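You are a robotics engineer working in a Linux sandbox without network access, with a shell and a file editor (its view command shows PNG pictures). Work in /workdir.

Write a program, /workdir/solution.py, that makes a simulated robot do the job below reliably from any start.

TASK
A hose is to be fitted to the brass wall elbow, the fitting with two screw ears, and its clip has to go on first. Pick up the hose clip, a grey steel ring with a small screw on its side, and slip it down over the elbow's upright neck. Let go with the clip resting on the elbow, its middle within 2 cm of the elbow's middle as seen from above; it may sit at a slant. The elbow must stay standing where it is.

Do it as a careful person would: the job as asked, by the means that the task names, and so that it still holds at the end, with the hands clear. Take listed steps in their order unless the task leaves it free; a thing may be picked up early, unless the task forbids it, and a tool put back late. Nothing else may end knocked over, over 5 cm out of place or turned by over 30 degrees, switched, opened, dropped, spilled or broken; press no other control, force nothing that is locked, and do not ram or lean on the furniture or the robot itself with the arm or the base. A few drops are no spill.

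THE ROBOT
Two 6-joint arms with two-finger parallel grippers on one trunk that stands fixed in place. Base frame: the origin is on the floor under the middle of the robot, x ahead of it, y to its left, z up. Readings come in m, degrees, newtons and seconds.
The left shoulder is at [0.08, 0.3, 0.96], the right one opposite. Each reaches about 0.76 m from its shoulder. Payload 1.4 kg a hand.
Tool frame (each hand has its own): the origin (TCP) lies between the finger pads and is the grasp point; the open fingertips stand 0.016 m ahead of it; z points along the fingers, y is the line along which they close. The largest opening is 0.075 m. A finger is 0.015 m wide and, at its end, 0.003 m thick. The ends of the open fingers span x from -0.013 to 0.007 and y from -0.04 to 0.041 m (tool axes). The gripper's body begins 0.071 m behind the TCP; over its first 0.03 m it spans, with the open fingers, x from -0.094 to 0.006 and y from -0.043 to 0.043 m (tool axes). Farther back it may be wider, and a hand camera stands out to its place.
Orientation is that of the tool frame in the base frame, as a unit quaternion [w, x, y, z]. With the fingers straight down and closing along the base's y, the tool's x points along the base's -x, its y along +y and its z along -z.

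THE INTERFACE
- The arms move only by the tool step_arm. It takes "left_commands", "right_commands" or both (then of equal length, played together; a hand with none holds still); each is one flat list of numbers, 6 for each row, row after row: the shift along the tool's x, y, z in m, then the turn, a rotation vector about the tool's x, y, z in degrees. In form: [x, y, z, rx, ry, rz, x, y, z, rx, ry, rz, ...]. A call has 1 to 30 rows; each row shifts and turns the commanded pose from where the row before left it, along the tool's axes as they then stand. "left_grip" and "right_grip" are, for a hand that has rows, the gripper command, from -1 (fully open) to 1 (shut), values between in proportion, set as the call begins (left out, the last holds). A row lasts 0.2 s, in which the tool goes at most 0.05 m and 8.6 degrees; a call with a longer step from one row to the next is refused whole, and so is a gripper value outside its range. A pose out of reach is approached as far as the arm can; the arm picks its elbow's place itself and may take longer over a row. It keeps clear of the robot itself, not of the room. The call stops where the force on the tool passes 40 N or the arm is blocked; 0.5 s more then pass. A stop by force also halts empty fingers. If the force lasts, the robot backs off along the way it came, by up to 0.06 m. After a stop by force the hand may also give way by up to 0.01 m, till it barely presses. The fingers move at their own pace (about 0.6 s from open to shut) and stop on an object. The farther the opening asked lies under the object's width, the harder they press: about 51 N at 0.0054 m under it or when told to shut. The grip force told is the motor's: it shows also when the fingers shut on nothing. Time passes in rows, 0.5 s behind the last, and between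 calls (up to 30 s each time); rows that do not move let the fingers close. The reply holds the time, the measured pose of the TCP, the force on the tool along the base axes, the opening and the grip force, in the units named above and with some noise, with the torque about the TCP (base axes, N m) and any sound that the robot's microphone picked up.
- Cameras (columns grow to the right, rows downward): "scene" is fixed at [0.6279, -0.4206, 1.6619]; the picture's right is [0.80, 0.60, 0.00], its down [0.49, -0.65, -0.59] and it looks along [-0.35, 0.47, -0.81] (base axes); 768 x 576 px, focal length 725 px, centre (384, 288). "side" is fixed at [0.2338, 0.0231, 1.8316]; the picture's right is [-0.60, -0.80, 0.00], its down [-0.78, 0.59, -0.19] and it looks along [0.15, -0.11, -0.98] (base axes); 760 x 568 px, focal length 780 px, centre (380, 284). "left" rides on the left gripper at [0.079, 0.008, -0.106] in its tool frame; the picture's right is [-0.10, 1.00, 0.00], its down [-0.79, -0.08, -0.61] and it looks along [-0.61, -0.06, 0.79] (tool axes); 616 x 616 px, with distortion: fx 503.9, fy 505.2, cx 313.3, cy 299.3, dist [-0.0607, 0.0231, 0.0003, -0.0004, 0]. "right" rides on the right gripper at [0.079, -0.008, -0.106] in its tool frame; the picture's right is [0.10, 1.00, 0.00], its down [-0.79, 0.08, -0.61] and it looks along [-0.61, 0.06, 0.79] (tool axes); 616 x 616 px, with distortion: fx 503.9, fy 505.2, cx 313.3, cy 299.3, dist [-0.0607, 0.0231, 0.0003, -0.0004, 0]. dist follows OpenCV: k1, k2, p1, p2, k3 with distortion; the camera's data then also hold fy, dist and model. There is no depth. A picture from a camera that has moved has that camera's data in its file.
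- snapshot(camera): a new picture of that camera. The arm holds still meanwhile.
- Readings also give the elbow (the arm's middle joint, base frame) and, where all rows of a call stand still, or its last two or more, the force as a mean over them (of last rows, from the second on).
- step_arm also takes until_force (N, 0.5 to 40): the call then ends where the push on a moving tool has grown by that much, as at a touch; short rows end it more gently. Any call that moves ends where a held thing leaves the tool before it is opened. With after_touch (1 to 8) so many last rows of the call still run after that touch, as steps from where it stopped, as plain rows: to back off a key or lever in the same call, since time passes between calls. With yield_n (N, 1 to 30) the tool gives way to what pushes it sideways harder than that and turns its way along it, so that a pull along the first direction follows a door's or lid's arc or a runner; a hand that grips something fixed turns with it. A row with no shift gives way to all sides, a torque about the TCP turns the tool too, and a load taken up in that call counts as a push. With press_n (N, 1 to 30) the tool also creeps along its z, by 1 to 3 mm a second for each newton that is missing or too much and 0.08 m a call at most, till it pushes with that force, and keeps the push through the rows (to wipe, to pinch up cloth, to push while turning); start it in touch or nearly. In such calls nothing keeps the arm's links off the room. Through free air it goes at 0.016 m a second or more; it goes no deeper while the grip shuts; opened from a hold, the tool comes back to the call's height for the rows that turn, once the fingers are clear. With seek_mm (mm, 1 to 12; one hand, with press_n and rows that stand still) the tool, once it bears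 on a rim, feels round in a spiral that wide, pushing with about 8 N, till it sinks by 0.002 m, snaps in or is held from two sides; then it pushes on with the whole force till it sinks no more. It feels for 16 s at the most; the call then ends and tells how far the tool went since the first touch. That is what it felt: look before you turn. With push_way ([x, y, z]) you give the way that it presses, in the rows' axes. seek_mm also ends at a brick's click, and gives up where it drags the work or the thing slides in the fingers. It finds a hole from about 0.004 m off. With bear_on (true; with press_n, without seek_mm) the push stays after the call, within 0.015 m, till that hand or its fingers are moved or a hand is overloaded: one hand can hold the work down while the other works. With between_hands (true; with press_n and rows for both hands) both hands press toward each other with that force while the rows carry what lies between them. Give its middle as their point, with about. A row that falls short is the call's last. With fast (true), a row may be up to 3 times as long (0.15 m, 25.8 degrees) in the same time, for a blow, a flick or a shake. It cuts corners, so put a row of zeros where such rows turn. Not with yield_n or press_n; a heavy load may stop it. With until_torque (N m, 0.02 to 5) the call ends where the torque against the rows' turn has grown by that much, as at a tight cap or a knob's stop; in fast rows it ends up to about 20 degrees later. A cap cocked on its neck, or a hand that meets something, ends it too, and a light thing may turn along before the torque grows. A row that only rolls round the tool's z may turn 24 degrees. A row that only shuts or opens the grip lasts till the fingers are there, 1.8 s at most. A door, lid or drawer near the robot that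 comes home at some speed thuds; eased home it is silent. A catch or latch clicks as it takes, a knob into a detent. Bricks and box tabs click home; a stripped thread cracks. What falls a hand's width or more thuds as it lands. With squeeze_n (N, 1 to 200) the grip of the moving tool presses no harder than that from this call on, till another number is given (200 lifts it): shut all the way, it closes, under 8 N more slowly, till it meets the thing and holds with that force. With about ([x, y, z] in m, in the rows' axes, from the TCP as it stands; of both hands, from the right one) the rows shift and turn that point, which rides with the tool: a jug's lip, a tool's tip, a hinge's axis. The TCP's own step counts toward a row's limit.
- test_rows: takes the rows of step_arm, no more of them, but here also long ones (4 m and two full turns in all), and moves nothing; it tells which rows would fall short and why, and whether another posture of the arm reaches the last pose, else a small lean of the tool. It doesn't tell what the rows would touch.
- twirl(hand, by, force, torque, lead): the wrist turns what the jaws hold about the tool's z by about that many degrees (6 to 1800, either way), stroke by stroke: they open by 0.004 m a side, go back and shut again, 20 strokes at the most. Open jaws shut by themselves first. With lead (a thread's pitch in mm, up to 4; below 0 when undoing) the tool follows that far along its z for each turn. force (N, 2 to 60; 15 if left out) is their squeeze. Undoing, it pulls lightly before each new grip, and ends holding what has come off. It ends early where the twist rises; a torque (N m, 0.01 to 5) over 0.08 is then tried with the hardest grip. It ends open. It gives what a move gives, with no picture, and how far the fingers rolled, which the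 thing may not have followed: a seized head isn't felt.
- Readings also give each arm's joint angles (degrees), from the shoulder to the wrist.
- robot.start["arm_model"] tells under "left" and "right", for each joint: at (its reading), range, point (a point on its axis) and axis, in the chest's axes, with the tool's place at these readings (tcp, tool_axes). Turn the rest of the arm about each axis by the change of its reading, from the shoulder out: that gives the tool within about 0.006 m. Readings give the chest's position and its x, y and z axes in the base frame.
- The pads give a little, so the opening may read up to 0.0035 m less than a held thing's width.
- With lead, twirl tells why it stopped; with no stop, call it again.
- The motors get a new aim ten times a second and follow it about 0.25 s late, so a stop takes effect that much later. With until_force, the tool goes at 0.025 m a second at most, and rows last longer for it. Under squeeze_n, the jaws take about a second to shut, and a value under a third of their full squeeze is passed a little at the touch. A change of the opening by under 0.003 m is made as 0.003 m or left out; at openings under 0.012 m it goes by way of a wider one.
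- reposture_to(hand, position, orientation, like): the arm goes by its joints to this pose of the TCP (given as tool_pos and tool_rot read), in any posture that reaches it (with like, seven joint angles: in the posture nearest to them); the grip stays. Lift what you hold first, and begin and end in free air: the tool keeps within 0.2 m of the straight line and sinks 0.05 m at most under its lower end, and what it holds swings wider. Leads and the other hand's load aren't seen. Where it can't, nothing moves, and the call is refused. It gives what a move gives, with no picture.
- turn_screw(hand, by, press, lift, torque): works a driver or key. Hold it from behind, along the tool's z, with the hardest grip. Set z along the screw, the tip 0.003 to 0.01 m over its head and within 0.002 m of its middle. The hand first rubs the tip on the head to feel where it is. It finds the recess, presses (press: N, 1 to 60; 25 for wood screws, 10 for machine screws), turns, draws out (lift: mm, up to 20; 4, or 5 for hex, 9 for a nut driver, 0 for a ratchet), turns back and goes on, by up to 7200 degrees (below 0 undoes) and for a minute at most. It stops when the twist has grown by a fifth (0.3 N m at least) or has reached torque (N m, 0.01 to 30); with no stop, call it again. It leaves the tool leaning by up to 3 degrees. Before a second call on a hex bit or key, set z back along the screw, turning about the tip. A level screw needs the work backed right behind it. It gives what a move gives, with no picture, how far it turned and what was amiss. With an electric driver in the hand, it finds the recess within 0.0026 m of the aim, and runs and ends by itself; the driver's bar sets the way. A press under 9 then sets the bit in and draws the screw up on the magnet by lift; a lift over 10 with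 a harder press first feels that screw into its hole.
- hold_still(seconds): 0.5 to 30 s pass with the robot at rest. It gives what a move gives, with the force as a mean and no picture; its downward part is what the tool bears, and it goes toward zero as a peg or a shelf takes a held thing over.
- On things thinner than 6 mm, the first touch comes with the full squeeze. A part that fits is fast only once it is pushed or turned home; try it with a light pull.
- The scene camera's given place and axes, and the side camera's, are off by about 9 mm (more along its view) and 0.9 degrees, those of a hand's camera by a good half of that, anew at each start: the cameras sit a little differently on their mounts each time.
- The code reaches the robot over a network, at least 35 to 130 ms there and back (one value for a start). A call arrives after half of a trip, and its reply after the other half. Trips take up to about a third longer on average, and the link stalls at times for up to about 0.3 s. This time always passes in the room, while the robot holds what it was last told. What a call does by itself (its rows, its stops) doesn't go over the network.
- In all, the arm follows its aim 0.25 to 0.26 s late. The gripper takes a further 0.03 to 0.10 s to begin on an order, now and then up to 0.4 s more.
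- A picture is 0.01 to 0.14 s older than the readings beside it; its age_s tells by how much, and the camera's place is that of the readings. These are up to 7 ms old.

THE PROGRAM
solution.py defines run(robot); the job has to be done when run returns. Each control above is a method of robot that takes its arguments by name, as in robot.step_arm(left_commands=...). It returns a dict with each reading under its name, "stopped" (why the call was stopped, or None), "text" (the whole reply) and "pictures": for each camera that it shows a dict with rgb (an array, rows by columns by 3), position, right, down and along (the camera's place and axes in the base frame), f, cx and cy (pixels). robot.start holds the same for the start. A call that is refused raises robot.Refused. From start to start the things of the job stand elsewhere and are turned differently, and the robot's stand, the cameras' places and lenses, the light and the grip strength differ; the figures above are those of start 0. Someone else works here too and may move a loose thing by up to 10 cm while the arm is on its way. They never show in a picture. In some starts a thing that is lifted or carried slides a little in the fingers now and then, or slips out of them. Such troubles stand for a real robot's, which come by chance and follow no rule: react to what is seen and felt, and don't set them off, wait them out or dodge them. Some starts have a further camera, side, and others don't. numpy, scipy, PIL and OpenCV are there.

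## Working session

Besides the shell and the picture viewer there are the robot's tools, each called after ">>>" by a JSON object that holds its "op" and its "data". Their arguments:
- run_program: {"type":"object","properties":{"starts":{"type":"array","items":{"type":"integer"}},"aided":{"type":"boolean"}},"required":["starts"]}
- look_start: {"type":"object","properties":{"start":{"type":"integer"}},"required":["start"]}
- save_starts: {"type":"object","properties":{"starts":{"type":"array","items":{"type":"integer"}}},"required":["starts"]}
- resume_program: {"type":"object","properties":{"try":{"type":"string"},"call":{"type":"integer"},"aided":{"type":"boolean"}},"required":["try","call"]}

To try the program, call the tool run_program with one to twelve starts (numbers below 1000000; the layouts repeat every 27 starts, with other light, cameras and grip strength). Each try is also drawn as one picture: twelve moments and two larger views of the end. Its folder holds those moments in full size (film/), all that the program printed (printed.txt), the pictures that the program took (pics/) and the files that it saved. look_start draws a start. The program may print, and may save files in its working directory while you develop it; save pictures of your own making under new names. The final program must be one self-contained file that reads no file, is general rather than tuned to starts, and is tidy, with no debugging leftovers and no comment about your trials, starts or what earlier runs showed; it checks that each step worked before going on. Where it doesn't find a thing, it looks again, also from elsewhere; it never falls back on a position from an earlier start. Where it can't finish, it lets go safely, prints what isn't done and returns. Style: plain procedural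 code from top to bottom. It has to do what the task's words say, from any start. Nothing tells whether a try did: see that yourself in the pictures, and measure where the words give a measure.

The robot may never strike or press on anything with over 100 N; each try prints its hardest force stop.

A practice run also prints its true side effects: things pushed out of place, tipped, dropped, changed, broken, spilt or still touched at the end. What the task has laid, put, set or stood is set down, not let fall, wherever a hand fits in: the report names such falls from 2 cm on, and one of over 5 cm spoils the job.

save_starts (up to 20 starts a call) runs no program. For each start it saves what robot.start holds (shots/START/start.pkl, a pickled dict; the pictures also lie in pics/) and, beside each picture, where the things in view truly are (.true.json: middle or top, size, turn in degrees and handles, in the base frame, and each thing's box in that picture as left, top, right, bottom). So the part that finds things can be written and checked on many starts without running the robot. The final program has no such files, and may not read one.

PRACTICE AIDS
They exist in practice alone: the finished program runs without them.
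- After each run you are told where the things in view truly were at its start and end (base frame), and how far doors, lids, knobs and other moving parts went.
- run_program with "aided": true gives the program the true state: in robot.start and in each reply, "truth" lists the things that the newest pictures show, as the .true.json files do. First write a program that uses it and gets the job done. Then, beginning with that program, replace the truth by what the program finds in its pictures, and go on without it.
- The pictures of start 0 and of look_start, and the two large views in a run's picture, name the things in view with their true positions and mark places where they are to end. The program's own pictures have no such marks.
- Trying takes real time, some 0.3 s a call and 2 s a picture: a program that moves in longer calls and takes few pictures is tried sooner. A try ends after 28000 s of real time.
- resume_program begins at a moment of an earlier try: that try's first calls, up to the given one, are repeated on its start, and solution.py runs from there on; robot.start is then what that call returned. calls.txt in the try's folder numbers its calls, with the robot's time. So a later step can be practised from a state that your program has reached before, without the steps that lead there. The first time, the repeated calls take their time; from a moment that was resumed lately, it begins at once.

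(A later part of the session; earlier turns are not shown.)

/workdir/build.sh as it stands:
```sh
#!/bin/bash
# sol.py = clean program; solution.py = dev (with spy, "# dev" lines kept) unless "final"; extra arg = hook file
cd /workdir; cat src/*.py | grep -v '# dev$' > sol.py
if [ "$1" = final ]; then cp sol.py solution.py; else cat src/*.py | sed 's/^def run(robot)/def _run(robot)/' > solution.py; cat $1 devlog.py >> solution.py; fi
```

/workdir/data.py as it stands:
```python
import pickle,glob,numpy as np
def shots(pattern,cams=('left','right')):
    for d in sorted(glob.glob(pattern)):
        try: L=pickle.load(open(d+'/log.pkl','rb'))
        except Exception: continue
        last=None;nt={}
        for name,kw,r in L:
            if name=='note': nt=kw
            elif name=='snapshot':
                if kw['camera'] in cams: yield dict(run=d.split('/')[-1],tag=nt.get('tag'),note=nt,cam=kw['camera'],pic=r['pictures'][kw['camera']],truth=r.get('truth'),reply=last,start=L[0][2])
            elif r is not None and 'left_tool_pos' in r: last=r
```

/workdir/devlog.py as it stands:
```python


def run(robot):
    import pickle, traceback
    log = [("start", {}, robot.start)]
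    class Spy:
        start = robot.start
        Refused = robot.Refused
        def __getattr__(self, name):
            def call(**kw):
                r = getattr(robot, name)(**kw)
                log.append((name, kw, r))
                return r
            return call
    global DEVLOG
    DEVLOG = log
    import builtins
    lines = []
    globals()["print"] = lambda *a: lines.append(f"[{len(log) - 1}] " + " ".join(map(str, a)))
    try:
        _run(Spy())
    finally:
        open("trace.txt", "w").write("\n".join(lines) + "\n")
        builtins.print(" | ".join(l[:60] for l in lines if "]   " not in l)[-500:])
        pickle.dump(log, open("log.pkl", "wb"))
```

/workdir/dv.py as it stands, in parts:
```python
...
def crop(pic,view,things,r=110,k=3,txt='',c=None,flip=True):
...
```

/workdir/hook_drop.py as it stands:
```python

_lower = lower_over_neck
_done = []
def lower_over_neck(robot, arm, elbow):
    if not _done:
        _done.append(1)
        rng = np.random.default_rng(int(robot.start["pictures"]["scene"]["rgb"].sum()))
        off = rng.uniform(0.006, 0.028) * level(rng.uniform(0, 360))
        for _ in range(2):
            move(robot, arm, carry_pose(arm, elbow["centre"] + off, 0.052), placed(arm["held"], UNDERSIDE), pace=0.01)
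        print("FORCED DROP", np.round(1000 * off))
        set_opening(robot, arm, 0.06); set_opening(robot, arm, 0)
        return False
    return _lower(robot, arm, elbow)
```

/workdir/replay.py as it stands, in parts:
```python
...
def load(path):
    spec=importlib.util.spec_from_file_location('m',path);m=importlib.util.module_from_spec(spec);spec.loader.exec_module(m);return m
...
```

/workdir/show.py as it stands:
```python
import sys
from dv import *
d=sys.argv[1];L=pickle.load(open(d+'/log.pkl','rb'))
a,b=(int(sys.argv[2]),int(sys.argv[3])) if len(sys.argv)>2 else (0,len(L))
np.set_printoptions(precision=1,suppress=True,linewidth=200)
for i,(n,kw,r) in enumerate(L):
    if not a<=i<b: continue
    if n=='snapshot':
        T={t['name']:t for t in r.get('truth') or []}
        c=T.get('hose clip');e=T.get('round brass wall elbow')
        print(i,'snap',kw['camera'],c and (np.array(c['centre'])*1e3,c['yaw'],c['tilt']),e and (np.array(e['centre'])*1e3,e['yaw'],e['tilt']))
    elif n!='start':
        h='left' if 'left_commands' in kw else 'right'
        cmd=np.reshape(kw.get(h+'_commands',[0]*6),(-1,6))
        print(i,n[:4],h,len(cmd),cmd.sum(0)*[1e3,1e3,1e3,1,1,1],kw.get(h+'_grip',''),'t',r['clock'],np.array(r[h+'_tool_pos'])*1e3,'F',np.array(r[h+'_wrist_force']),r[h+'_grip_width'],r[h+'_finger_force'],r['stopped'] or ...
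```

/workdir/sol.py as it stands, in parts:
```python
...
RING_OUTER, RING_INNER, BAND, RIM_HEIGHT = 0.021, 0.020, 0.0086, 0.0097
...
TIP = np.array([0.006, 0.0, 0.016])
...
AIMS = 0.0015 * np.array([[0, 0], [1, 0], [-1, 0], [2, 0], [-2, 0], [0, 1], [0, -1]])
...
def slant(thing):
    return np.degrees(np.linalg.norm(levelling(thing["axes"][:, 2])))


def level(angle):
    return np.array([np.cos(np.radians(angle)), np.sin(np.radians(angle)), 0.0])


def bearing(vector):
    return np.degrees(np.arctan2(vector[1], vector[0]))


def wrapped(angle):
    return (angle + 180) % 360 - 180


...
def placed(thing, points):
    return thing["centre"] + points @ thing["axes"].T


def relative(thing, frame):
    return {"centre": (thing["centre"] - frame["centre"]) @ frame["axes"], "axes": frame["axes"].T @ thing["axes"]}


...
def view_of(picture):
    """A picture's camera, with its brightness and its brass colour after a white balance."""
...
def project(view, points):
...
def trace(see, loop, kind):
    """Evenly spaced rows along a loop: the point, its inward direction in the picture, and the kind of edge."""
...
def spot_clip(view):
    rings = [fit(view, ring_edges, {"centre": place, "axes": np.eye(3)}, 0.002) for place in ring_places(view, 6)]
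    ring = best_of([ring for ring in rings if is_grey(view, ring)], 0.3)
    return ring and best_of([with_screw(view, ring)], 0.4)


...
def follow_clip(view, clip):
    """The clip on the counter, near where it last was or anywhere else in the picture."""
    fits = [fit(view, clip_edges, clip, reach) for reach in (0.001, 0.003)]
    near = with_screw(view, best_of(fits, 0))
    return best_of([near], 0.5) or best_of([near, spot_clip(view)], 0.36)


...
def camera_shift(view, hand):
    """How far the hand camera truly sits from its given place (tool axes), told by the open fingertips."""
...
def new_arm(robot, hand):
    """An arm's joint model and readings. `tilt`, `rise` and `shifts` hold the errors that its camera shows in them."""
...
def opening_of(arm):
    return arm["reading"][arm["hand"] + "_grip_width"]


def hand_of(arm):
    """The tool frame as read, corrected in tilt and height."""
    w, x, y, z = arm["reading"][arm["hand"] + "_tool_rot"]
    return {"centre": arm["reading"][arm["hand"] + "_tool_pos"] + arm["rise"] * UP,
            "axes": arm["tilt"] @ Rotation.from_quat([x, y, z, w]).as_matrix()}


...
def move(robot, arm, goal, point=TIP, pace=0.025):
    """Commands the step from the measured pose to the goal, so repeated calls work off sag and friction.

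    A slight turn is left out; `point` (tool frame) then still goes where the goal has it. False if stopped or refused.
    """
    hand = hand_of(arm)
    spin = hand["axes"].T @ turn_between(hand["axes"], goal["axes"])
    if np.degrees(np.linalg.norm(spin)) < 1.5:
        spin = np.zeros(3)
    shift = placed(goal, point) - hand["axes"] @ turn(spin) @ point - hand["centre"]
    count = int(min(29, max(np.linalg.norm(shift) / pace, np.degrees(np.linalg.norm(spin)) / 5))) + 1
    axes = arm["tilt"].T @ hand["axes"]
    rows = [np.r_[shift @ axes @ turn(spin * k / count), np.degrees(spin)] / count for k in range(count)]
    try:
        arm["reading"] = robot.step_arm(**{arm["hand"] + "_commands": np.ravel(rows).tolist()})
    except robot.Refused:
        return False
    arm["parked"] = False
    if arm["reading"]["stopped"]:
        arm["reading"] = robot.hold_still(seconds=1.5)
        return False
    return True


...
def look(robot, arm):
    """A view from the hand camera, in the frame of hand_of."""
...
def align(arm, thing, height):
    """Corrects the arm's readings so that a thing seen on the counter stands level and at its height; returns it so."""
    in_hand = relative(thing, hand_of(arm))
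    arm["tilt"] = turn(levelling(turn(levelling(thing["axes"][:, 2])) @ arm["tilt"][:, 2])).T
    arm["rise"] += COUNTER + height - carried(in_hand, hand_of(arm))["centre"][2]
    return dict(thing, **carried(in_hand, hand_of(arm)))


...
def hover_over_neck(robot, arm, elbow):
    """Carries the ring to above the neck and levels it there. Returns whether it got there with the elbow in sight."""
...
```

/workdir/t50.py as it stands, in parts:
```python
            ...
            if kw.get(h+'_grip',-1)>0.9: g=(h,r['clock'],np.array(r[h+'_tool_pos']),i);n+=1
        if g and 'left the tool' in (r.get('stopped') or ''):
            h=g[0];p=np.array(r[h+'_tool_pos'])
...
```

>>> {"op": "run_program", "data": {"starts": [54,55,56,58,60,61,65,66], "aided": true}}

```text
start 54: the program ran to its end; ended at 124 s after 80 calls; force stops 0; side effects: none; picture: runs/017_start54/film.png
truly, at the start (base frame, m): hose clip middle [0.489, -0.164, 0.906], turned -37.0 degrees; round brass wall elbow middle [0.446, 0.045, 0.917], turned 90.0 degrees; left door of the right cupboard middle [0.429, -0.201, 0.505], turned to 0.0 degrees (shut 0.0, open 108.0); right door of the left cupboard middle [0.429, 0.201, 0.505], turned to 0.0 degrees (shut 0.0, open 108.0); copper coupling middle [0.725, -0.144, 0.909], turned -90.0 degrees; copper coupling middle [0.701, -0.088, 0.909], turned -67.0 degrees; tee bin middle [0.735, 0.425, 0.926], turned -90.0 degrees
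truly, at the end (base frame, m): hose clip middle [0.416, 0.044, 0.919], turned -60.0 degrees; round brass wall elbow middle [0.446, 0.045, 0.917], turned 90.0 degrees
truly, parts that move: left door of the right cupboard turns from 0 (shut) to 108 (open) degrees: 0 at the start, 0 to 0 on the way, 0 at the end; right door of the left cupboard turns from 0 (shut) to 108 (open) degrees: 0 at the start, 0 to 0 on the way, 0 at the end; tare key slides from 0 (shut) to 2 (open) mm: -0 at the start, -0 to -0 on the way, -0 at the end; sample key slides from 0 (shut) to 2 (open) mm: -0 at the start, -0 to -0 on the way, -0 at the end
[11] Reaching for the clip with the right hand. | [44] FORCED DROP [-8. -2.  0.] | [46] The clip is not in the fingers. | [80] Not done: the clip was not found, and it is not seen on

start 55: the program ran to its end; ended at 143 s after 110 calls; force stops 0; side effects: none; picture: runs/017_start55/film.png
truly, at the start (base frame, m): hose clip middle [0.551, 0.003, 0.906], turned -51.0 degrees; round brass wall elbow middle [0.501, 0.218, 0.917], turned -44.0 degrees; left door of the right cupboard middle [0.429, -0.201, 0.505], turned to 0.0 degrees (shut 0.0, open 108.0); right door of the left cupboard middle [0.429, 0.201, 0.505], turned to 0.0 degrees (shut 0.0, open 108.0); copper coupling middle [0.725, -0.144, 0.909], turned -90.0 degrees; tee bin middle [0.735, 0.425, 0.926], turned -90.0 degrees; copper coupling middle [0.701, -0.088, 0.909], turned -67.0 degrees
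truly, at the end (base frame, m): hose clip middle [0.507, 0.219, 0.916], turned -79.0 degrees; round brass wall elbow middle [0.501, 0.218, 0.917], turned -44.0 degrees
truly, parts that move: left door of the right cupboard turns from 0 (shut) to 108 (open) degrees: 0 at the start, 0 to 0 on the way, 0 at the end; right door of the left cupboard turns from 0 (shut) to 108 (open) degrees: 0 at the start, 0 to 0 on the way, 0 at the end
g for the clip with the left hand. | [16] The clip is not where it was, or the way to it is block | [17] Reaching for the clip with the left hand. | [39] FORCED DROP [ 9. 15.  0.] | [41] The clip is not in the fingers. | [51] No hand can get round the clip where it lies. | [55] No hand can get round the clip where it lies. | [59] No hand can get round the clip where it lies. | [63] Reaching for the clip with the left hand. | [109] The clip rests round the neck, 2 mm off its middle. | [110] Done.

start 56: the program ran to its end; ended at 117 s after 80 calls; force stops 0; side effects: none; picture: runs/017_start56/film.png
truly, at the start (base frame, m): hose clip middle [0.538, 0.034, 0.906], turned 168.0 degrees; round brass wall elbow middle [0.556, 0.17, 0.917], turned 163.0 degrees; right door of the left cupboard middle [0.429, 0.251, 0.505], turned to 0.0 degrees (shut 0.0, open 108.0); left door of the right cupboard middle [0.429, -0.151, 0.505], turned to 0.0 degrees (shut 0.0, open 108.0); scale power key middle [0.735, -0.38, 0.947], slid to -0.0 (shut 0.0, open 0.002)
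truly, at the end (base frame, m): hose clip middle [0.609, 0.198, 0.919], turned -161.0 degrees; round brass wall elbow middle [0.556, 0.17, 0.917], turned 163.0 degrees; short copper tube middle [0.516, -0.645, 0.912], turned -92.0 degrees; short copper tube middle [0.488, -0.68, 0.912], turned -88.0 degrees; tube tray middle [0.53, -0.66, 0.911], turned -90.0 degrees
truly, parts that move: right door of the left cupboard turns from 0 (shut) to 108 (open) degrees: 0 at the start, 0 to 0 on the way, 0 at the end; left door of the right cupboard turns from 0 (shut) to 108 (open) degrees: 0 at the start, 0 to 0 on the way, 0 at the end; scale power key slides from 0 (shut) to 2 (open) mm: -0 at the start, -0 to -0 on the way, -0 at the end; tare key slides from 0 (shut) to 2 (open) mm: -0 at the start, -0 to -0 on the way, -0 at the end; sample key slides from 0 (shut) to 2 (open) mm: -0 at the start, -0 to -0 on the way, -0 at the end
[10] Reaching for the clip with the left hand. | [14] The clip is not where it was, or the way to it is block | [15] Reaching for the clip with the left hand. | [17] The clip is not where it was, or the way to it is block | [17] Reaching for the clip with the left hand. | [44] FORCED DROP [12.  3.  0.] | [46] The clip is not in the fingers. | [80] Not done: the clip was not found, and it is not seen on

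start 58: the program ran to its end; ended at 109 s after 70 calls; force stops 0; side effects: hose clip on the floor; hose clip was dropped, not set down; picture: runs/017_start58/film.png
truly, at the start (base frame, m): hose clip middle [0.589, -0.034, 0.906], turned 151.0 degrees; round brass wall elbow middle [0.488, 0.18, 0.917], turned -40.0 degrees; left door of the right cupboard middle [0.479, -0.201, 0.505], turned to 0.0 degrees (shut 0.0, open 108.0); right door of the left cupboard middle [0.479, 0.201, 0.505], turned to 0.0 degrees (shut 0.0, open 108.0); tee bin middle [0.785, 0.425, 0.926], turned -90.0 degrees; copper coupling middle [0.775, -0.144, 0.909], turned -90.0 degrees; copper coupling middle [0.751, -0.088, 0.909], turned -67.0 degrees; copper coupling middle [0.773, -0.12, 0.909], turned 178.0 degrees; copper coupling middle [0.739, -0.053, 0.909], turned -113.0 degrees; copper coupling middle [0.81, -0.194, 0.909], turned -93.0 degrees; copper coupling middle [0.774, -0.097, 0.909], turned -90.0 degrees; copper coupling middle [0.797, -0.147, 0.909], turned -71.0 degrees; copper coupling middle [0.757, -0.059, 0.909], turned -111.0 degrees; copper slip coupling middle [0.819, -0.167, 0.909], turned -163.0 degrees; copper coupling middle [0.775, -0.066, 0.909], turned -112.0 degrees; copper coupling middle [0.816, -0.144, 0.909], turned -73.0 degrees
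truly, at the end (base frame, m): round brass wall elbow middle [0.488, 0.18, 0.917], turned -40.0 degrees
truly, parts that move: left door of the right cupboard turns from 0 (shut) to 108 (open) degrees: 0 at the start, 0 to 0 on the way, 0 at the end; right door of the left cupboard turns from 0 (shut) to 108 (open) degrees: 0 at the start, 0 to 0 on the way, 0 at the end; tare key slides from 0 (shut) to 2 (open) mm: -0 at the start, -0 to -0 on the way, -0 at the end; sample key slides from 0 (shut) to 2 (open) mm: -0 at the start, -0 to -0 on the way, -0 at the end
[10] Reaching for the clip with the left hand. | [31] FORCED DROP [-14.  14.   0.] | [33] The clip is not in the fingers. | [70] Not done: the clip was not found, and it is not seen on

start 60: the program ran to its end; ended at 123 s after 72 calls; force stops 0; side effects: none; picture: runs/017_start60/film.png
truly, at the start (base frame, m): hose clip middle [0.623, -0.291, 0.906], turned 97.0 degrees; round brass wall elbow middle [0.505, -0.058, 0.917], turned -136.0 degrees; left door of the right cupboard middle [0.429, -0.251, 0.505], turned to 0.0 degrees (shut 0.0, open 108.0); right door of the left cupboard middle [0.429, 0.151, 0.505], turned to 0.0 degrees (shut 0.0, open 108.0); copper coupling middle [0.701, -0.138, 0.909], turned -67.0 degrees; copper coupling middle [0.689, -0.103, 0.909], turned -113.0 degrees; copper coupling middle [0.725, -0.194, 0.909], turned -90.0 degrees; copper coupling middle [0.723, -0.17, 0.909], turned 178.0 degrees; tee bin middle [0.735, 0.375, 0.926], turned -90.0 degrees; copper coupling middle [0.707, -0.109, 0.909], turned -111.0 degrees; copper coupling middle [0.724, -0.147, 0.909], turned -90.0 degrees
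truly, at the end (base frame, m): hose clip middle [0.5, -0.053, 0.934], turned 134.0 degrees; round brass wall elbow middle [0.505, -0.058, 0.917], turned -136.0 degrees; bench rag middle [0.516, 0.708, 0.901], its own corners [[0.413, 0.842, 0.901], [0.409, 0.585, 0.901], [0.611, 0.578, 0.901], [0.616, 0.834, 0.902]], 100% lying open
truly, parts that move: left door of the right cupboard turns from 0 (shut) to 108 (open) degrees: 0 at the start, 0 to 0 on the way, 0 at the end; right door of the left cupboard turns from 0 (shut) to 108 (open) degrees: 0 at the start, 0 to 0 on the way, 0 at the end; scale power key slides from 0 (shut) to 2 (open) mm: -0 at the start, -0 to -0 on the way, -0 at the end
[10] Reaching for the clip with the right hand. | [34] FORCED DROP [-8.  5.  0.] | [36] The clip is not in the fingers. | [71] The clip rests round the neck, 3 mm off its middle. | [72] Done.

start 61: the program ran to its end; ended at 129 s after 96 calls; force stops 0; side effects: none; picture: runs/017_start61/film.png
truly, at the start (base frame, m): hose clip middle [0.543, -0.098, 0.906], turned 2.0 degrees; round brass wall elbow middle [0.481, -0.014, 0.917], turned -12.0 degrees; left door of the right cupboard middle [0.429, -0.251, 0.505], turned to 0.0 degrees (shut 0.0, open 108.0); right door of the left cupboard middle [0.429, 0.151, 0.505], turned to 0.0 degrees (shut 0.0, open 108.0); copper coupling middle [0.701, -0.138, 0.909], turned -67.0 degrees; copper coupling middle [0.689, -0.103, 0.909], turned -113.0 degrees; copper coupling middle [0.725, -0.194, 0.909], turned -90.0 degrees; hand brush middle [0.6, 0.35, 0.553], turned -86.0 degrees; copper coupling middle [0.723, -0.17, 0.909], turned 178.0 degrees; tee bin middle [0.735, 0.375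, 0.926], turned -90.0 degrees; copper coupling middle [0.707, -0.109, 0.909], turned -111.0 degrees; copper coupling middle [0.724, -0.147, 0.909], turned -90.0 degrees
truly, at the end (base frame, m): hose clip middle [0.479, -0.014, 0.917], turned 135.0 degrees; round brass wall elbow middle [0.481, -0.013, 0.917], turned -12.0 degrees
truly, parts that move: left door of the right cupboard turns from 0 (shut) to 108 (open) degrees: 0 at the start, 0 to 0 on the way, 0 at the end; right door of the left cupboard turns from 0 (shut) to 108 (open) degrees: 0 at the start, 0 to 0 on the way, 0 at the end
[11] Reaching for the clip with the right hand. | [36] FORCED DROP [ 1. -9.  0.] | [38] The clip is not in the fingers. | [48] Reaching for the clip with the right hand. | [94] The clip rests round the neck, 1 mm off its middle. | [96] Done.

start 65: the program ran to its end; ended at 86 s after 49 calls; force stops 0; side effects: none; picture: runs/017_start65/film.png
truly, at the start (base frame, m): hose clip middle [0.579, -0.073, 0.906], turned -3.0 degrees; round brass wall elbow middle [0.5, 0.121, 0.917], turned -158.0 degrees; left door of the right cupboard middle [0.429, -0.201, 0.505], turned to 0.0 degrees (shut 0.0, open 108.0); right door of the left cupboard middle [0.429, 0.201, 0.505], turned to 0.0 degrees (shut 0.0, open 108.0); copper coupling middle [0.725, -0.144, 0.909], turned -90.0 degrees; copper coupling middle [0.701, -0.088, 0.909], turned -67.0 degrees; tee bin middle [0.735, 0.425, 0.926], turned -90.0 degrees
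truly, at the end (base frame, m): hose clip middle [0.495, 0.103, 0.924], turned -26.0 degrees; round brass wall elbow middle [0.5, 0.121, 0.917], turned -158.0 degrees; short copper tube middle [0.516, -0.695, 0.912], turned -92.0 degrees
truly, parts that move: left door of the right cupboard turns from 0 (shut) to 108 (open) degrees: 0 at the start, 0 to 0 on the way, 0 at the end; right door of the left cupboard turns from 0 (shut) to 108 (open) degrees: 0 at the start, 0 to 0 on the way, 0 at the end; scale power key slides from 0 (shut) to 2 (open) mm: -0 at the start, -0 to -0 on the way, -0 at the end
[10] Reaching for the clip with the right hand. | [38] FORCED DROP [-7. -3.  0.] | [40] The clip is not in the fingers. | [48] The clip rests round the neck, 4 mm off its middle. | [49] Done.

start 66: the program ran to its end; ended at 165 s after 119 calls; force stops 0; side effects: none; picture: runs/017_start66/film.png
truly, at the start (base frame, m): hose clip middle [0.571, -0.162, 0.906], turned -41.0 degrees; round brass wall elbow middle [0.543, -0.065, 0.917], turned 107.0 degrees; left door of the right cupboard middle [0.429, -0.201, 0.505], turned to 0.0 degrees (shut 0.0, open 108.0); right door of the left cupboard middle [0.429, 0.201, 0.505], turned to 0.0 degrees (shut 0.0, open 108.0); copper coupling middle [0.725, -0.144, 0.909], turned -90.0 degrees; copper coupling middle [0.701, -0.088, 0.909], turned -67.0 degrees; tee bin middle [0.735, 0.425, 0.926], turned -90.0 degrees
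truly, at the end (base frame, m): hose clip middle [0.539, -0.063, 0.915], turned 37.0 degrees; round brass wall elbow middle [0.543, -0.065, 0.917], turned 107.0 degrees
truly, parts that move: left door of the right cupboard turns from 0 (shut) to 108 (open) degrees: 0 at the start, 0 to 0 on the way, 0 at the end; right door of the left cupboard turns from 0 (shut) to 108 (open) degrees: 0 at the start, 0 to 0 on the way, 0 at the end
[11] Reaching for the clip with the right hand. | [34] The clip is not in the fingers. | [44] Reaching for the clip with the right hand. | [68] FORCED DROP [ -3. -28.   0.] | [70] The clip is not in the fingers. | [81] Reaching for the clip with the right hand. | [118] The clip rests round the neck, 2 mm off its middle. | [119] Done.
```

```bash
cd /workdir && export OMP_NUM_THREADS=1; cat mont.py; cat > t53.py <<'E'
from dv import *
import sys
ims=[]
for d,idxs in [(a.split(':')[0],a.split(':')[1].split(',')) for a in sys.argv[1:]]:
    L=pickle.load(open('runs/'+d+'/log.pkl','rb'))
    for i in map(int,idxs):
        n,kw,r=L[i]
        while n!='snapshot': i+=1;n,kw,r=L[i]
        pic=r['pictures'][kw['camera']];v=view_of(pic);T={t['name']:t for t in r.get('truth') or []}
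        c=T.get('hose clip') or T.get('round brass wall elbow')
        px=np.round(project(v,np.array(c['centre']))) if c else np.array([308,200])
        ims.append(crop(pic,v,[],r=100,k=2,txt=f"{d[-2:]} {i} {kw['camera']} tilt {T.get('hose clip',{}).get('tilt')}",c=px,flip=kw['camera'] in('left','right')))
while len(ims)%4: ims.append(ims[0]*0)
cv2.imwrite('v/a.png',np.vstack([np.hstack(ims[i:i+4]) for i in range(0,len(ims),4)]))
E
for s in 54 56 60 65 55; do echo == $s; python show.py runs/017_start$s 44 52 | grep snap; done; python show.py runs/017_start60 36 44 | grep snap;python show.py runs/017_start60 66 74 | grep snap
```

```text
import sys,cv2,numpy as np
def mont(ims,cols,size=None):
    if size: ims=[cv2.resize(i,size,interpolation=cv2.INTER_AREA if size[0]<i.shape[1] else cv2.INTER_CUBIC) for i in ims]
    h=max(i.shape[0] for i in ims);w=max(i.shape[1] for i in ims)
    rows=(len(ims)+cols-1)//cols
    out=np.zeros((rows*h,cols*w,3),np.uint8)
    for k,i in enumerate(ims):
        out[k//cols*h:k//cols*h+i.shape[0],k%cols*w:k%cols*w+i.shape[1]]=i
    return out
== 54
51 snap right (array([416.,  44., 919.]), -60.0, 91) (array([446.,  45., 917.]), 90.0, 0)
== 56
51 snap left (array([609., 198., 919.]), -161.0, 91) (array([556., 170., 917.]), 163.0, 0)
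== 60
44 snap side (array([500., -53., 934.]), 134.0, 29) (array([505., -58., 917.]), -136.0, 0)
45 snap scene (array([500., -53., 934.]), 134.0, 29) (array([505., -58., 917.]), -136.0, 0)
47 snap side (array([500., -53., 934.]), 134.0, 29) (array([505., -58., 917.]), -136.0, 0)
48 snap scene (array([500., -53., 934.]), 134.0, 29) (array([505., -58., 917.]), -136.0, 0)
50 snap right (array([500., -53., 934.]), 134.0, 29) (array([505., -58., 917.]), -136.0, 0)
== 65
46 snap left (array([495., 103., 924.]), -26.0, 59) (array([500., 121., 917.]), -158.0, 0)
48 snap left (array([495., 103., 924.]), -26.0, 59) (array([500., 121., 917.]), -158.0, 0)
== 55
45 snap left (array([536., 270., 905.]), 7.0, 175) (array([501., 218., 917.]), -44.0, 0)
47 snap left (array([536., 270., 905.]), 7.0, 175) (array([501., 218., 917.]), -44.0, 0)
48 snap side (array([536., 270., 905.]), 7.0, 175) (array([501., 218., 917.]), -44.0, 0)
49 snap scene (array([536., 270., 905.]), 7.0, 175) (array([501., 218., 917.]), -44.0, 0)
51 snap left (array([536., 270., 905.]), 7.0, 175) (array([501., 218., 917.]), -44.0, 0)
41 snap right (array([500., -53., 934.]), 134.0, 29) (array([505., -58., 917.]), -136.0, 0)
43 snap right (array([500., -53., 934.]), 134.0, 29) (array([505., -58., 917.]), -136.0, 0)
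67 snap left (array([500., -53., 934.]), 134.0, 29) (array([505., -58., 917.]), -136.0, 0)
69 snap left (array([500., -53., 934.]), 134.0, 29) (array([505., -58., 917.]), -136.0, 0)
71 snap left (array([500., -53., 934.]), 134.0, 29) (array([505., -58., 917.]), -136.0, 0)
```

```bash
cd /workdir && export OMP_NUM_THREADS=1; python t53.py 017_start54:51,53,54 017_start56:51,53,54 017_start60:41,43,71 017_start65:46,48 017_start55:51; for s in 54 55 56 60 65; do grep -A8 FORCED runs/017_start$s/trace.txt | head -12;  done; tail -3 runs/017_start60/trace.txt
```

```text
[44] FORCED DROP [-8. -2.  0.]
[46] The clip is not in the fingers.
[80] Not done: the clip was not found, and it is not seen on the elbow.
[39] FORCED DROP [ 9. 15.  0.]
[41] The clip is not in the fingers.
[51] No hand can get round the clip where it lies.
[55] No hand can get round the clip where it lies.
[59] No hand can get round the clip where it lies.
[63] Reaching for the clip with the left hand.
[63]   at [0.536 0.261] 22 -28
[65]   fingertips 86.3 mm over the counter, 17.5 mm off the way, score 0.60
[67]   fingertips 70.5 mm over the counter, 7.3 mm off the way, score 0.56
[44] FORCED DROP [12.  3.  0.]
[46] The clip is not in the fingers.
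[80] Not done: the clip was not found, and it is not seen on the elbow.
[34] FORCED DROP [-8.  5.  0.]
[36] The clip is not in the fingers.
[71] The clip rests round the neck, 3 mm off its middle.
[71]   score 0.34
[72] Done.
[38] FORCED DROP [-7. -3.  0.]
[40] The clip is not in the fingers.
[48] The clip rests round the neck, 4 mm off its middle.
[48]   score 0.29
[49] Done.
[71] The clip rests round the neck, 3 mm off its middle.
[71]   score 0.34
[72] Done.
```

View /workdir/v/a.png

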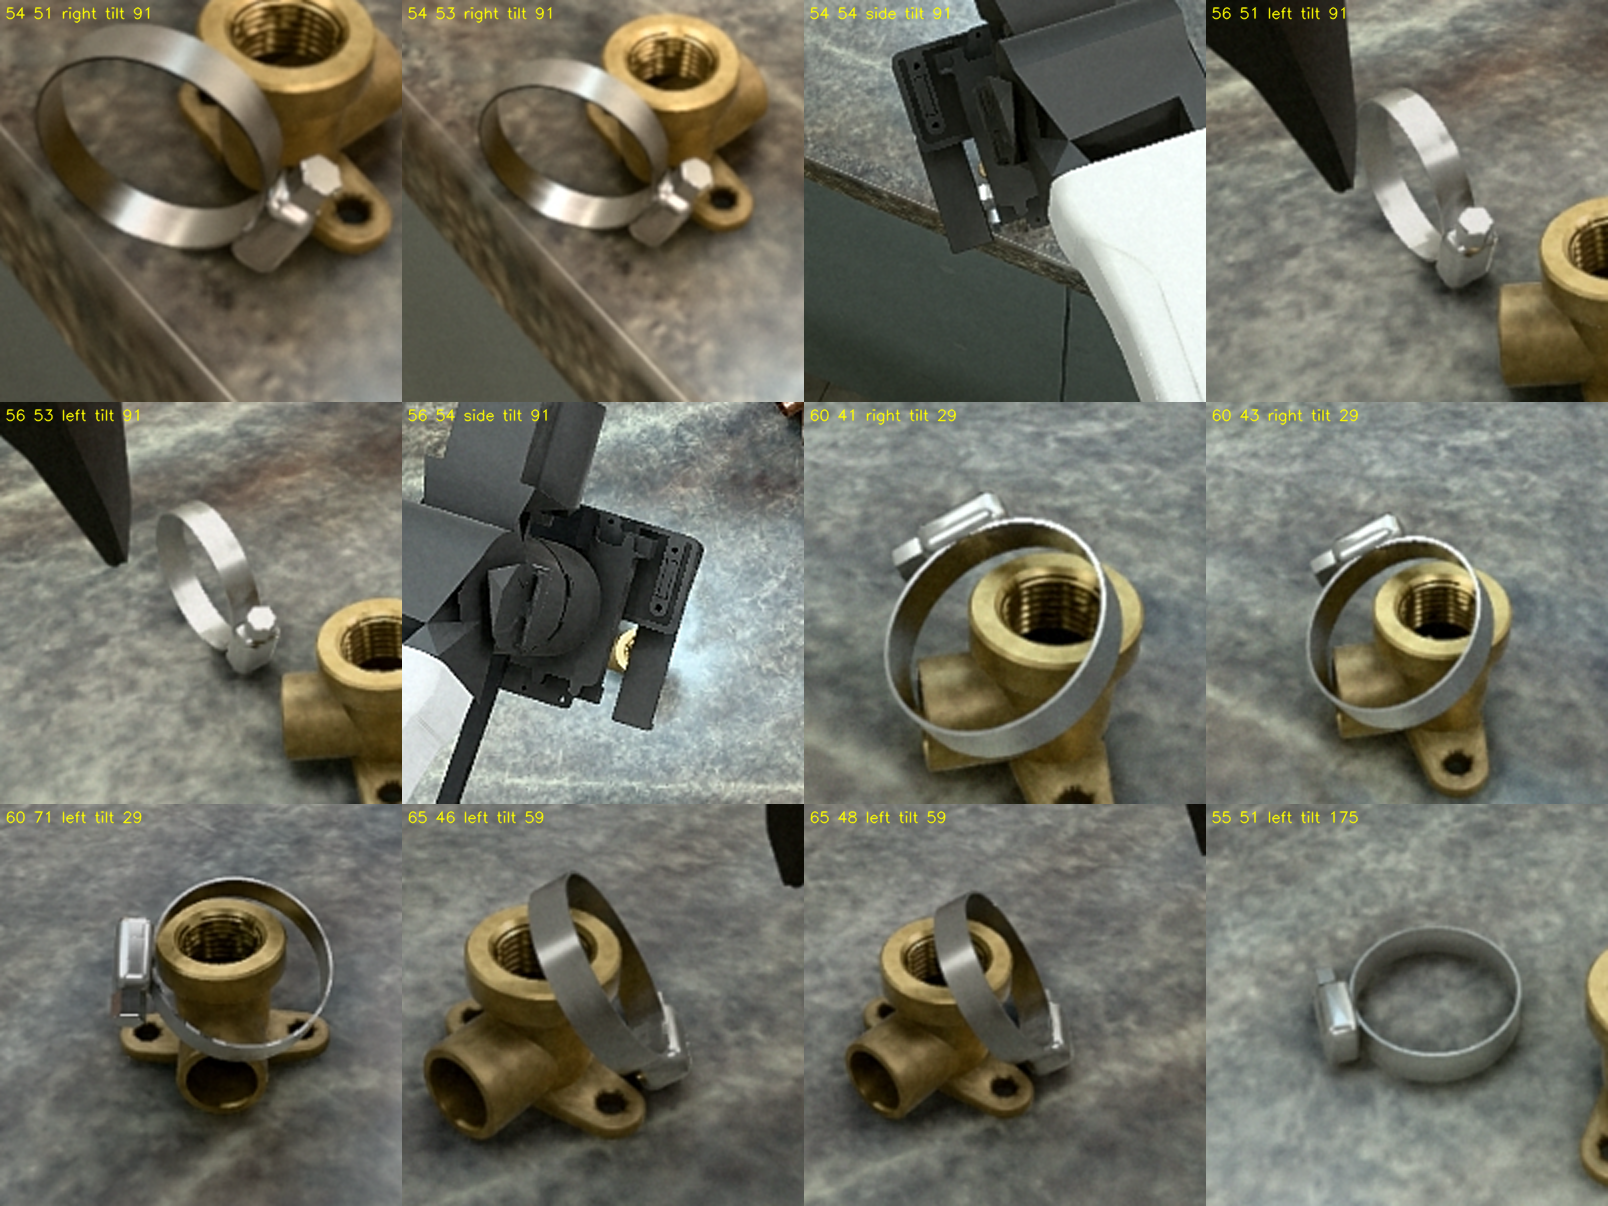

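```bash
cd /workdir && export OMP_NUM_THREADS=1; cat > t54.py <<'E'
from dv import *
import sys
np.set_printoptions(precision=1,suppress=True,linewidth=200)
for d in sorted(sum([glob.glob('runs/'+p) for p in sys.argv[1:]],[])):
    try: L=pickle.load(open(d+'/log.pkl','rb'))
    except Exception as e: continue
    tr=open(d+'/trace.txt').read() if glob.glob(d+'/trace.txt') else ''
    forced=[int(l[1:l.index(']')]) for l in tr.splitlines() if 'FORCED' in l]
    for i,(nm,kw,r) in enumerate(L):
        for h in('left','right'):
            if kw.get(h+'_grip',-1)>0.9 and r[h+'_grip_width']>.03:
                j=next(k for k in range(i,len(L)) if L[k][0]=='snapshot')
                if any(L[k][0]=='step_arm' and np.any(L[k][1].get(h+'_commands',[0])) for k in range(i,j)): continue
                w,x,y,z=r[h+'_tool_rot'];hand={'centre':np.array(r[h+'_tool_pos']),'axes':Rotation.from_quat([x,y,z,w]).as_matrix()}
                v=view_of(L[j][2]['pictures'][h]);v['doubt']=(.02,.015,.1,.3)
                S=L[0][2];v0=view_of(S['pictures'][h]);w,x,y,z=S[h+'_tool_rot'];h0={'centre':np.array(S[h+'_tool_pos']),'axes':Rotation.from_quat([x,y,z,w]).as_matrix()}
                sh=camera_shift(v0,h0)
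                if sh is not None: v['eye']=v['eye']+hand['axes']@sh
                c=spot_clip(v)
                if not c: print(d[5:],i,'noclip');continue
                rel=relative({'centre':placed(hand,TIP),'axes':hand['axes']},c)
                hd=bearing(rel['axes'][:,2]);lean=np.degrees(np.arccos(-rel['axes'][2,2]))
                out=''
                for k in range(j,len(L)):
                    if L[k][1].get(h+'_grip') is not None: break
                    if 'left the tool' in ((L[k][2] or {}).get('stopped') or ''): out='SLIP %d'%(k-j);break
                print(d[5:],i,f"turn {hd:4.0f} lean {lean:3.0f} ahead {-1e3*rel['centre']@level(hd):4.1f} depth {-1e3*rel['centre'][2]:4.1f} w {1e3*r[h+'_grip_width']:.1f} F {r[h+'_finger_force']}",out)
E
python t54.py '012*' '015*' '016*' > v/a.txt & python t54.py '013*' '017*' > v/b.txt; wait; cat v/a.txt v/b.txt | sed 's/_start/ /'
```

```text
012 10 27 turn  160 lean  24 ahead  1.9 depth  8.3 w 39.1 F 24.4 
012 11 28 noclip
012 12 25 noclip
012 13 42 turn  -89 lean  38 ahead  1.0 depth  7.3 w 48.1 F 26.5 
012 14 25 turn  -89 lean  34 ahead  1.5 depth  4.2 w 47.7 F 21.5 
012 4 32 noclip
012 6 28 turn  -10 lean  24 ahead  0.8 depth  8.0 w 40.2 F 22.1 SLIP 1
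012 6 59 turn  -19 lean  22 ahead  2.0 depth  7.9 w 39.4 F 21.2 
012 7 26 turn   88 lean  22 ahead  2.3 depth  6.4 w 48.1 F 21.2 
012 8 30 turn   20 lean  37 ahead  1.7 depth  8.6 w 39.1 F 21.7 SLIP 2
012 8 59 turn   42 lean  26 ahead  2.4 depth  8.1 w 40.7 F 20.5 
012 9 31 turn  -90 lean  25 ahead  2.3 depth  7.9 w 48.2 F 21.9 
015 0 33 turn  161 lean  25 ahead  0.2 depth  9.0 w 39.1 F 24.9 
015 1 30 turn   89 lean  35 ahead -0.4 depth  8.1 w 48.0 F 25.0 
015 15 34 turn -148 lean  36 ahead  1.8 depth  8.5 w 41.1 F 21.4 
015 16 28 turn  -19 lean  38 ahead -0.3 depth  8.3 w 39.2 F 25.3 
015 16 135 turn   14 lean  27 ahead  3.1 depth  8.5 w 39.9 F 24.2 
015 2 27 turn  -90 lean  28 ahead -0.4 depth  6.8 w 47.9 F 21.9 
015 23 25 turn   87 lean  22 ahead  2.7 depth  8.5 w 48.2 F 21.3 
015 3 30 turn  162 lean  34 ahead  1.7 depth  7.5 w 39.2 F 21.1 
015 5 28 turn  -89 lean  37 ahead -3.7 depth  2.0 w 47.8 F 23.5 
016 40 44 turn -146 lean  38 ahead  1.4 depth  7.5 w 41.1 F 21.1 
016 41 23 turn  -88 lean  34 ahead  4.3 depth  6.0 w 47.9 F 20.4 
016 42 34 turn -146 lean  34 ahead  0.6 depth  8.7 w 40.9 F 20.9 
016 43 30 turn  -18 lean  37 ahead  1.5 depth  8.5 w 39.1 F 24.9 
016 44 33 noclip
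016 45 25 turn  -19 lean  30 ahead 10.6 depth  2.4 w 39.1 F 21.6 SLIP 1
016 45 60 turn  -25 lean  27 ahead  3.6 depth  8.8 w 40.9 F 21.7 SLIP 1
016 45 94 turn  -29 lean  21 ahead  4.3 depth  8.4 w 40.7 F 20.7 
013 16 58 turn  -85 lean  34 ahead  1.6 depth  7.4 w 49.0 F 25.2 
013 17 36 noclip
013 18 25 turn   -7 lean  30 ahead  3.6 depth  9.4 w 40.6 F 21.4 
013 19 33 turn  -91 lean  22 ahead  1.6 depth  7.9 w 48.2 F 21.8 
013 20 37 turn  161 lean  22 ahead  0.5 depth  9.8 w 39.0 F 21.0 
013 21 29 turn  160 lean  31 ahead  2.7 depth  6.3 w 39.2 F 24.0 
013 22 29 turn   42 lean  31 ahead 13.6 depth -2.0 w 40.9 F 21.0 
013 23 27 turn   90 lean  22 ahead  4.3 depth  7.8 w 48.2 F 21.2 SLIP 4
013 23 74 turn -147 lean  23 ahead  1.2 depth  6.5 w 40.9 F 21.4 
013 24 31 turn -149 lean  44 ahead  1.7 depth  7.8 w 41.0 F 23.8 
013 25 24 turn   91 lean  22 ahead  1.8 depth  7.9 w 48.2 F 23.2 
013 26 31 turn  162 lean  42 ahead  3.4 depth  6.8 w 39.2 F 22.7 
017 54 31 turn  160 lean  25 ahead  0.9 depth  7.3 w 39.2 F 23.4 
017 55 29 turn  162 lean  29 ahead  3.0 depth  4.3 w 39.1 F 23.1 
017 55 77 noclip
017 56 35 noclip
017 58 22 noclip
017 60 24 turn   -6 lean  25 ahead  2.4 depth  8.7 w 40.7 F 22.3 
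017 61 25 turn   89 lean  22 ahead  1.3 depth  8.1 w 48.3 F 21.4 
017 61 60 turn  162 lean  30 ahead  1.4 depth  8.6 w 39.2 F 20.3 
017 65 27 noclip
017 66 29 turn  160 lean  28 ahead  1.7 depth  8.9 w 39.3 F 21.9 SLIP 1
017 66 58 turn  172 lean  30 ahead -0.3 depth  9.2 w 40.3 F 23.9 
017 66 95 turn  -89 lean  25 ahead  2.4 depth  7.7 w 48.1 F 23.8 
```

```bash
cd /workdir && export OMP_NUM_THREADS=1; cat > t55.py <<'E'
from dv import *
import sys
np.set_printoptions(precision=1,suppress=True,linewidth=200)
def hand_at(r,h):
    w,x,y,z=r[h+'_tool_rot'];return {'centre':np.array(r[h+'_tool_pos']),'axes':Rotation.from_quat([x,y,z,w]).as_matrix()}
for d in sorted(sum([glob.glob('runs/'+p) for p in sys.argv[1:]],[])):
    try: L=pickle.load(open(d+'/log.pkl','rb'))
    except Exception as e: continue
    class R: start=L[0][2]
    for i,(nm,kw,r) in enumerate(L):
        for h in('left','right'):
            if kw.get(h+'_grip',-1)>0.9 and r[h+'_grip_width']>.03:
                j=next(k for k in range(i,len(L)) if L[k][0]=='snapshot')
                if any(L[k][0]=='step_arm' and np.any(L[k][1].get(h+'_commands',[0])) for k in range(i,j)): continue
                arm=new_arm(R,h);clip=None
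                idx=[k for k in range(max(1,i-14),j+1) if L[k][0]=='snapshot' and L[k][1]['camera']==h]
                for k in idx:
                    arm['reading']=next(L[m][2] for m in range(k,-1,-1) if L[m][0]!='snapshot')
                    class Rb:
                        def snapshot(camera): return L[k][2]
                    v=look(Rb,arm)
                    if k<j:
                        seen=follow_clip(v,clip) if clip else spot_clip(v)
                        if seen: clip=align(arm,seen,RIM_HEIGHT)
                if not clip: continue
                o=[]
                for db in (v['doubt'],(0.003,0.002,0.04,0.15)):
                    c=follow_clip(dict(v,doubt=db),clip)
                    o.append('none' if not c else f"{c['score']:.2f} d {(c['centre']-clip['centre'])*1e3} sl {slant(c):.0f} spin {wrapped(bearing(c['axes'][:,0])-bearing(clip['axes'][:,0])):.0f}")
                print(d[5:].replace('_start',' '),i,' | '.join(o))
E
python t55.py '012*' '015*' '016*' > v/a.txt & python t55.py '013*' '017*' > v/b.txt; wait; cat v/a.txt v/b.txt
```

```text
012 10 27 0.59 d [-0.5  0.8  0.1] sl 1 spin 0 | 0.59 d [-0.5  0.8  0.1] sl 1 spin 0
012 11 28 0.48 d [ 2.5  0.7 -0.6] sl 0 spin -4 | 0.48 d [ 2.4  0.7 -0.6] sl 0 spin -4
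012 12 25 0.39 d [-2.1  1.3  1.2] sl 0 spin 1 | 0.39 d [-2.1  1.3  1.2] sl 0 spin 1
012 13 42 0.55 d [ 0.4 -1.1  0. ] sl 0 spin -1 | 0.55 d [ 0.4 -1.1 -0. ] sl 0 spin -1
012 14 25 0.55 d [ 0.8 -1.8  0.2] sl 0 spin -1 | 0.55 d [ 0.8 -1.8  0.2] sl 0 spin -1
012 4 32 0.55 d [-1.3 -1.8 -0.5] sl 0 spin 0 | 0.55 d [-1.3 -1.8 -0.5] sl 0 spin 0
012 6 28 0.69 d [-0.3 -2.4  1.1] sl 0 spin 3 | 0.69 d [-0.3 -2.4  1.1] sl 0 spin 3
012 6 59 0.67 d [ 1.4 -2.4 -0.3] sl 0 spin 5 | 0.67 d [ 1.4 -2.4 -0.3] sl 0 spin 5
012 7 26 0.65 d [0.5 0.8 0.2] sl 0 spin -0 | 0.65 d [0.5 0.8 0.2] sl 0 spin -0
012 8 30 0.49 d [ 1.  -2.  -0.4] sl 0 spin -3 | 0.49 d [ 1.  -2.  -0.4] sl 0 spin -3
012 8 59 0.62 d [-0.1  0.5 -0.1] sl 0 spin 1 | 0.62 d [-0.1  0.5 -0.1] sl 0 spin 1
012 9 31 0.65 d [-0.9 -1.4 -0.1] sl 0 spin -0 | 0.65 d [-0.9 -1.4 -0.1] sl 0 spin -0
015 0 33 0.55 d [-1.8  1.2 -0.3] sl 0 spin 3 | 0.55 d [-1.8  1.2 -0.3] sl 0 spin 3
015 1 30 0.67 d [ 1.   2.1 -0.5] sl 0 spin 2 | 0.67 d [ 1.   2.1 -0.5] sl 0 spin 2
015 15 34 0.54 d [ 0.  -0.2 -0. ] sl 0 spin 2 | 0.54 d [ 0.  -0.2 -0. ] sl 0 spin 2
015 16 28 0.51 d [-0.2 -0.7 -0.4] sl 0 spin 2 | 0.51 d [-0.2 -0.7 -0.4] sl 0 spin 2
015 16 135 0.42 d [-0.2  0.5 -0.2] sl 0 spin -1 | 0.41 d [-0.3  0.5 -0.2] sl 0 spin -1
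015 2 27 0.55 d [-0.7 -2.  -0.1] sl 0 spin -1 | 0.55 d [-0.8 -2.  -0.1] sl 0 spin -1
015 23 25 0.69 d [0.1 0.9 0.4] sl 1 spin -0 | 0.70 d [0.1 0.9 0.4] sl 1 spin -0
015 3 30 0.61 d [-0.2  0.7  0.1] sl 0 spin 1 | 0.61 d [-0.2  0.7  0.1] sl 0 spin 1
015 5 28 0.59 d [2.  0.1 0.5] sl 0 spin -1 | 0.59 d [2.  0.1 0.5] sl 0 spin -1
016 40 44 0.51 d [-0.3 -0.7  0.1] sl 0 spin -1 | 0.51 d [-0.3 -0.7  0.1] sl 0 spin -1
016 41 23 0.64 d [ 0.4 -2.4  0.1] sl 0 spin -1 | 0.64 d [ 0.4 -2.4  0.1] sl 0 spin -1
016 42 34 0.58 d [-0.8 -1.2  0.4] sl 1 spin -1 | 0.58 d [-0.8 -1.2  0.4] sl 1 spin -1
016 43 30 0.54 d [ 0.  -0.4 -0.2] sl 0 spin -0 | 0.53 d [ 0.  -0.4 -0.2] sl 0 spin -0
016 45 25 0.52 d [ 3.9  0.4 -0.7] sl 1 spin 9 | 0.52 d [ 3.9  0.4 -0.7] sl 1 spin 9
016 45 60 0.54 d [ 1.5 -0.3  0.6] sl 2 spin 1 | 0.54 d [ 1.5 -0.3  0.6] sl 2 spin 1
016 45 94 0.62 d [ 0.3  0.2 -0.2] sl 0 spin 1 | 0.62 d [ 0.3  0.2 -0.2] sl 0 spin 1
013 16 58 0.54 d [-3.5 -6.1  0.3] sl 0 spin 5 | 0.53 d [-3.5 -6.1  0.3] sl 0 spin 5
013 17 36 0.67 d [-0.1  1.5 -0.2] sl 0 spin -0 | 0.67 d [-0.1  1.5 -0.2] sl 0 spin -0
013 18 25 0.58 d [ 0.6 -0.3 -0. ] sl 1 spin 1 | 0.57 d [ 0.6 -0.3 -0. ] sl 1 spin 1
013 19 33 0.64 d [ 0.2 -2.  -0.4] sl 0 spin -0 | 0.64 d [ 0.2 -2.  -0.4] sl 0 spin -0
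013 20 37 0.57 d [-0.4 -0.2  0.3] sl 0 spin 0 | 0.58 d [-0.4 -0.2  0.3] sl 0 spin 0
013 21 29 0.51 d [ 0.2  0.7 -0. ] sl 1 spin 1 | 0.51 d [ 0.2  0.7 -0.1] sl 1 spin 1
013 22 29 0.72 d [ 0.6  0.1 -0.1] sl 0 spin 2 | 0.72 d [ 0.6  0.1 -0.1] sl 0 spin 2
013 23 27 0.70 d [ 0.5  0.4 -0.1] sl 0 spin 0 | 0.70 d [ 0.5  0.4 -0.1] sl 0 spin 0
013 23 74 0.69 d [-0.1  0.3  0.2] sl 0 spin 0 | 0.69 d [-0.1  0.3  0.2] sl 0 spin 0
013 24 31 0.41 d [ 2.6  0.1 -0.3] sl 1 spin -0 | 0.41 d [ 2.7  0.1 -0.3] sl 1 spin -0
013 25 24 0.71 d [1.2 0.1 0. ] sl 0 spin -1 | 0.71 d [ 1.2  0.1 -0. ] sl 0 spin -1
013 26 31 0.46 d [ 0.4  1.5 -0.4] sl 0 spin 4 | 0.46 d [ 0.4  1.5 -0.4] sl 0 spin 4
017 54 31 0.46 d [-0.9  0.  -0.1] sl 0 spin 2 | 0.46 d [-0.9  0.  -0.1] sl 0 spin 2
017 55 29 0.63 d [ 1.2  2.2 -0.2] sl 1 spin 6 | 0.63 d [ 1.2  2.2 -0.2] sl 1 spin 6
017 55 77 0.39 d [-0.5  1.3  0. ] sl 2 spin -3 | 0.41 d [-1.8 -0.3  1.4] sl 2 spin -2
017 56 35 0.51 d [ 0.4 -0.9 -0.5] sl 1 spin 0 | 0.51 d [ 0.5 -0.9 -0.5] sl 1 spin 0
017 58 22 0.49 d [-0.9 -1.2  1.5] sl 0 spin -1 | 0.49 d [-0.9 -1.2  1.5] sl 0 spin -1
017 60 24 0.73 d [ 0.4 -0.9  0.4] sl 1 spin 1 | 0.73 d [ 0.4 -0.9  0.4] sl 1 spin 1
017 61 25 0.66 d [-1.1  1.5 -0.1] sl 0 spin -1 | 0.66 d [-1.1  1.5 -0.1] sl 0 spin -1
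017 61 60 0.50 d [-0.4  0.5 -0.1] sl 0 spin 1 | 0.50 d [-0.3  0.5 -0.1] sl 0 spin 1
017 65 27 0.39 d [-0.1  0.5 -0.2] sl 1 spin 0 | 0.39 d [-0.1  0.5 -0.2] sl 1 spin 0
017 66 29 0.56 d [-0.3  0.6 -0.2] sl 1 spin 0 | 0.56 d [-0.3  0.6 -0.2] sl 1 spin 0
017 66 58 0.61 d [-1.8  0.8 -0.3] sl 0 spin 1 | 0.61 d [-1.8  0.8 -0.3] sl 0 spin 1
017 66 95 0.60 d [ 1.2 -1.  -0.3] sl 0 spin -1 | 0.60 d [ 1.2 -1.  -0.3] sl 0 spin -1
```

```bash
cd /workdir && cat > hook_put.py <<'E'

_lower = lower_over_neck
_slip = slip_over_neck
_done = []
def slip_over_neck(robot, arm, elbow):
    if not _done:
        _done.append(1)
        hover_over_neck(robot, arm, elbow)
        print("FORCED PUT DOWN")
        return False
    rng = np.random.default_rng(int(robot.start["pictures"]["scene"]["rgb"].sum()))
    if len(_done) == 1:
        _done.append(1)
        bias = [(0.0032, 0), (-0.0032, 0), (0, 0.0026), (0, -0.0026)][rng.integers(4)]
        print("FORCED BIAS", bias)
        AIMS[:] += bias
    return _slip(robot, arm, elbow)
E
./build.sh hook_put.py
```

```text
(no output)
```

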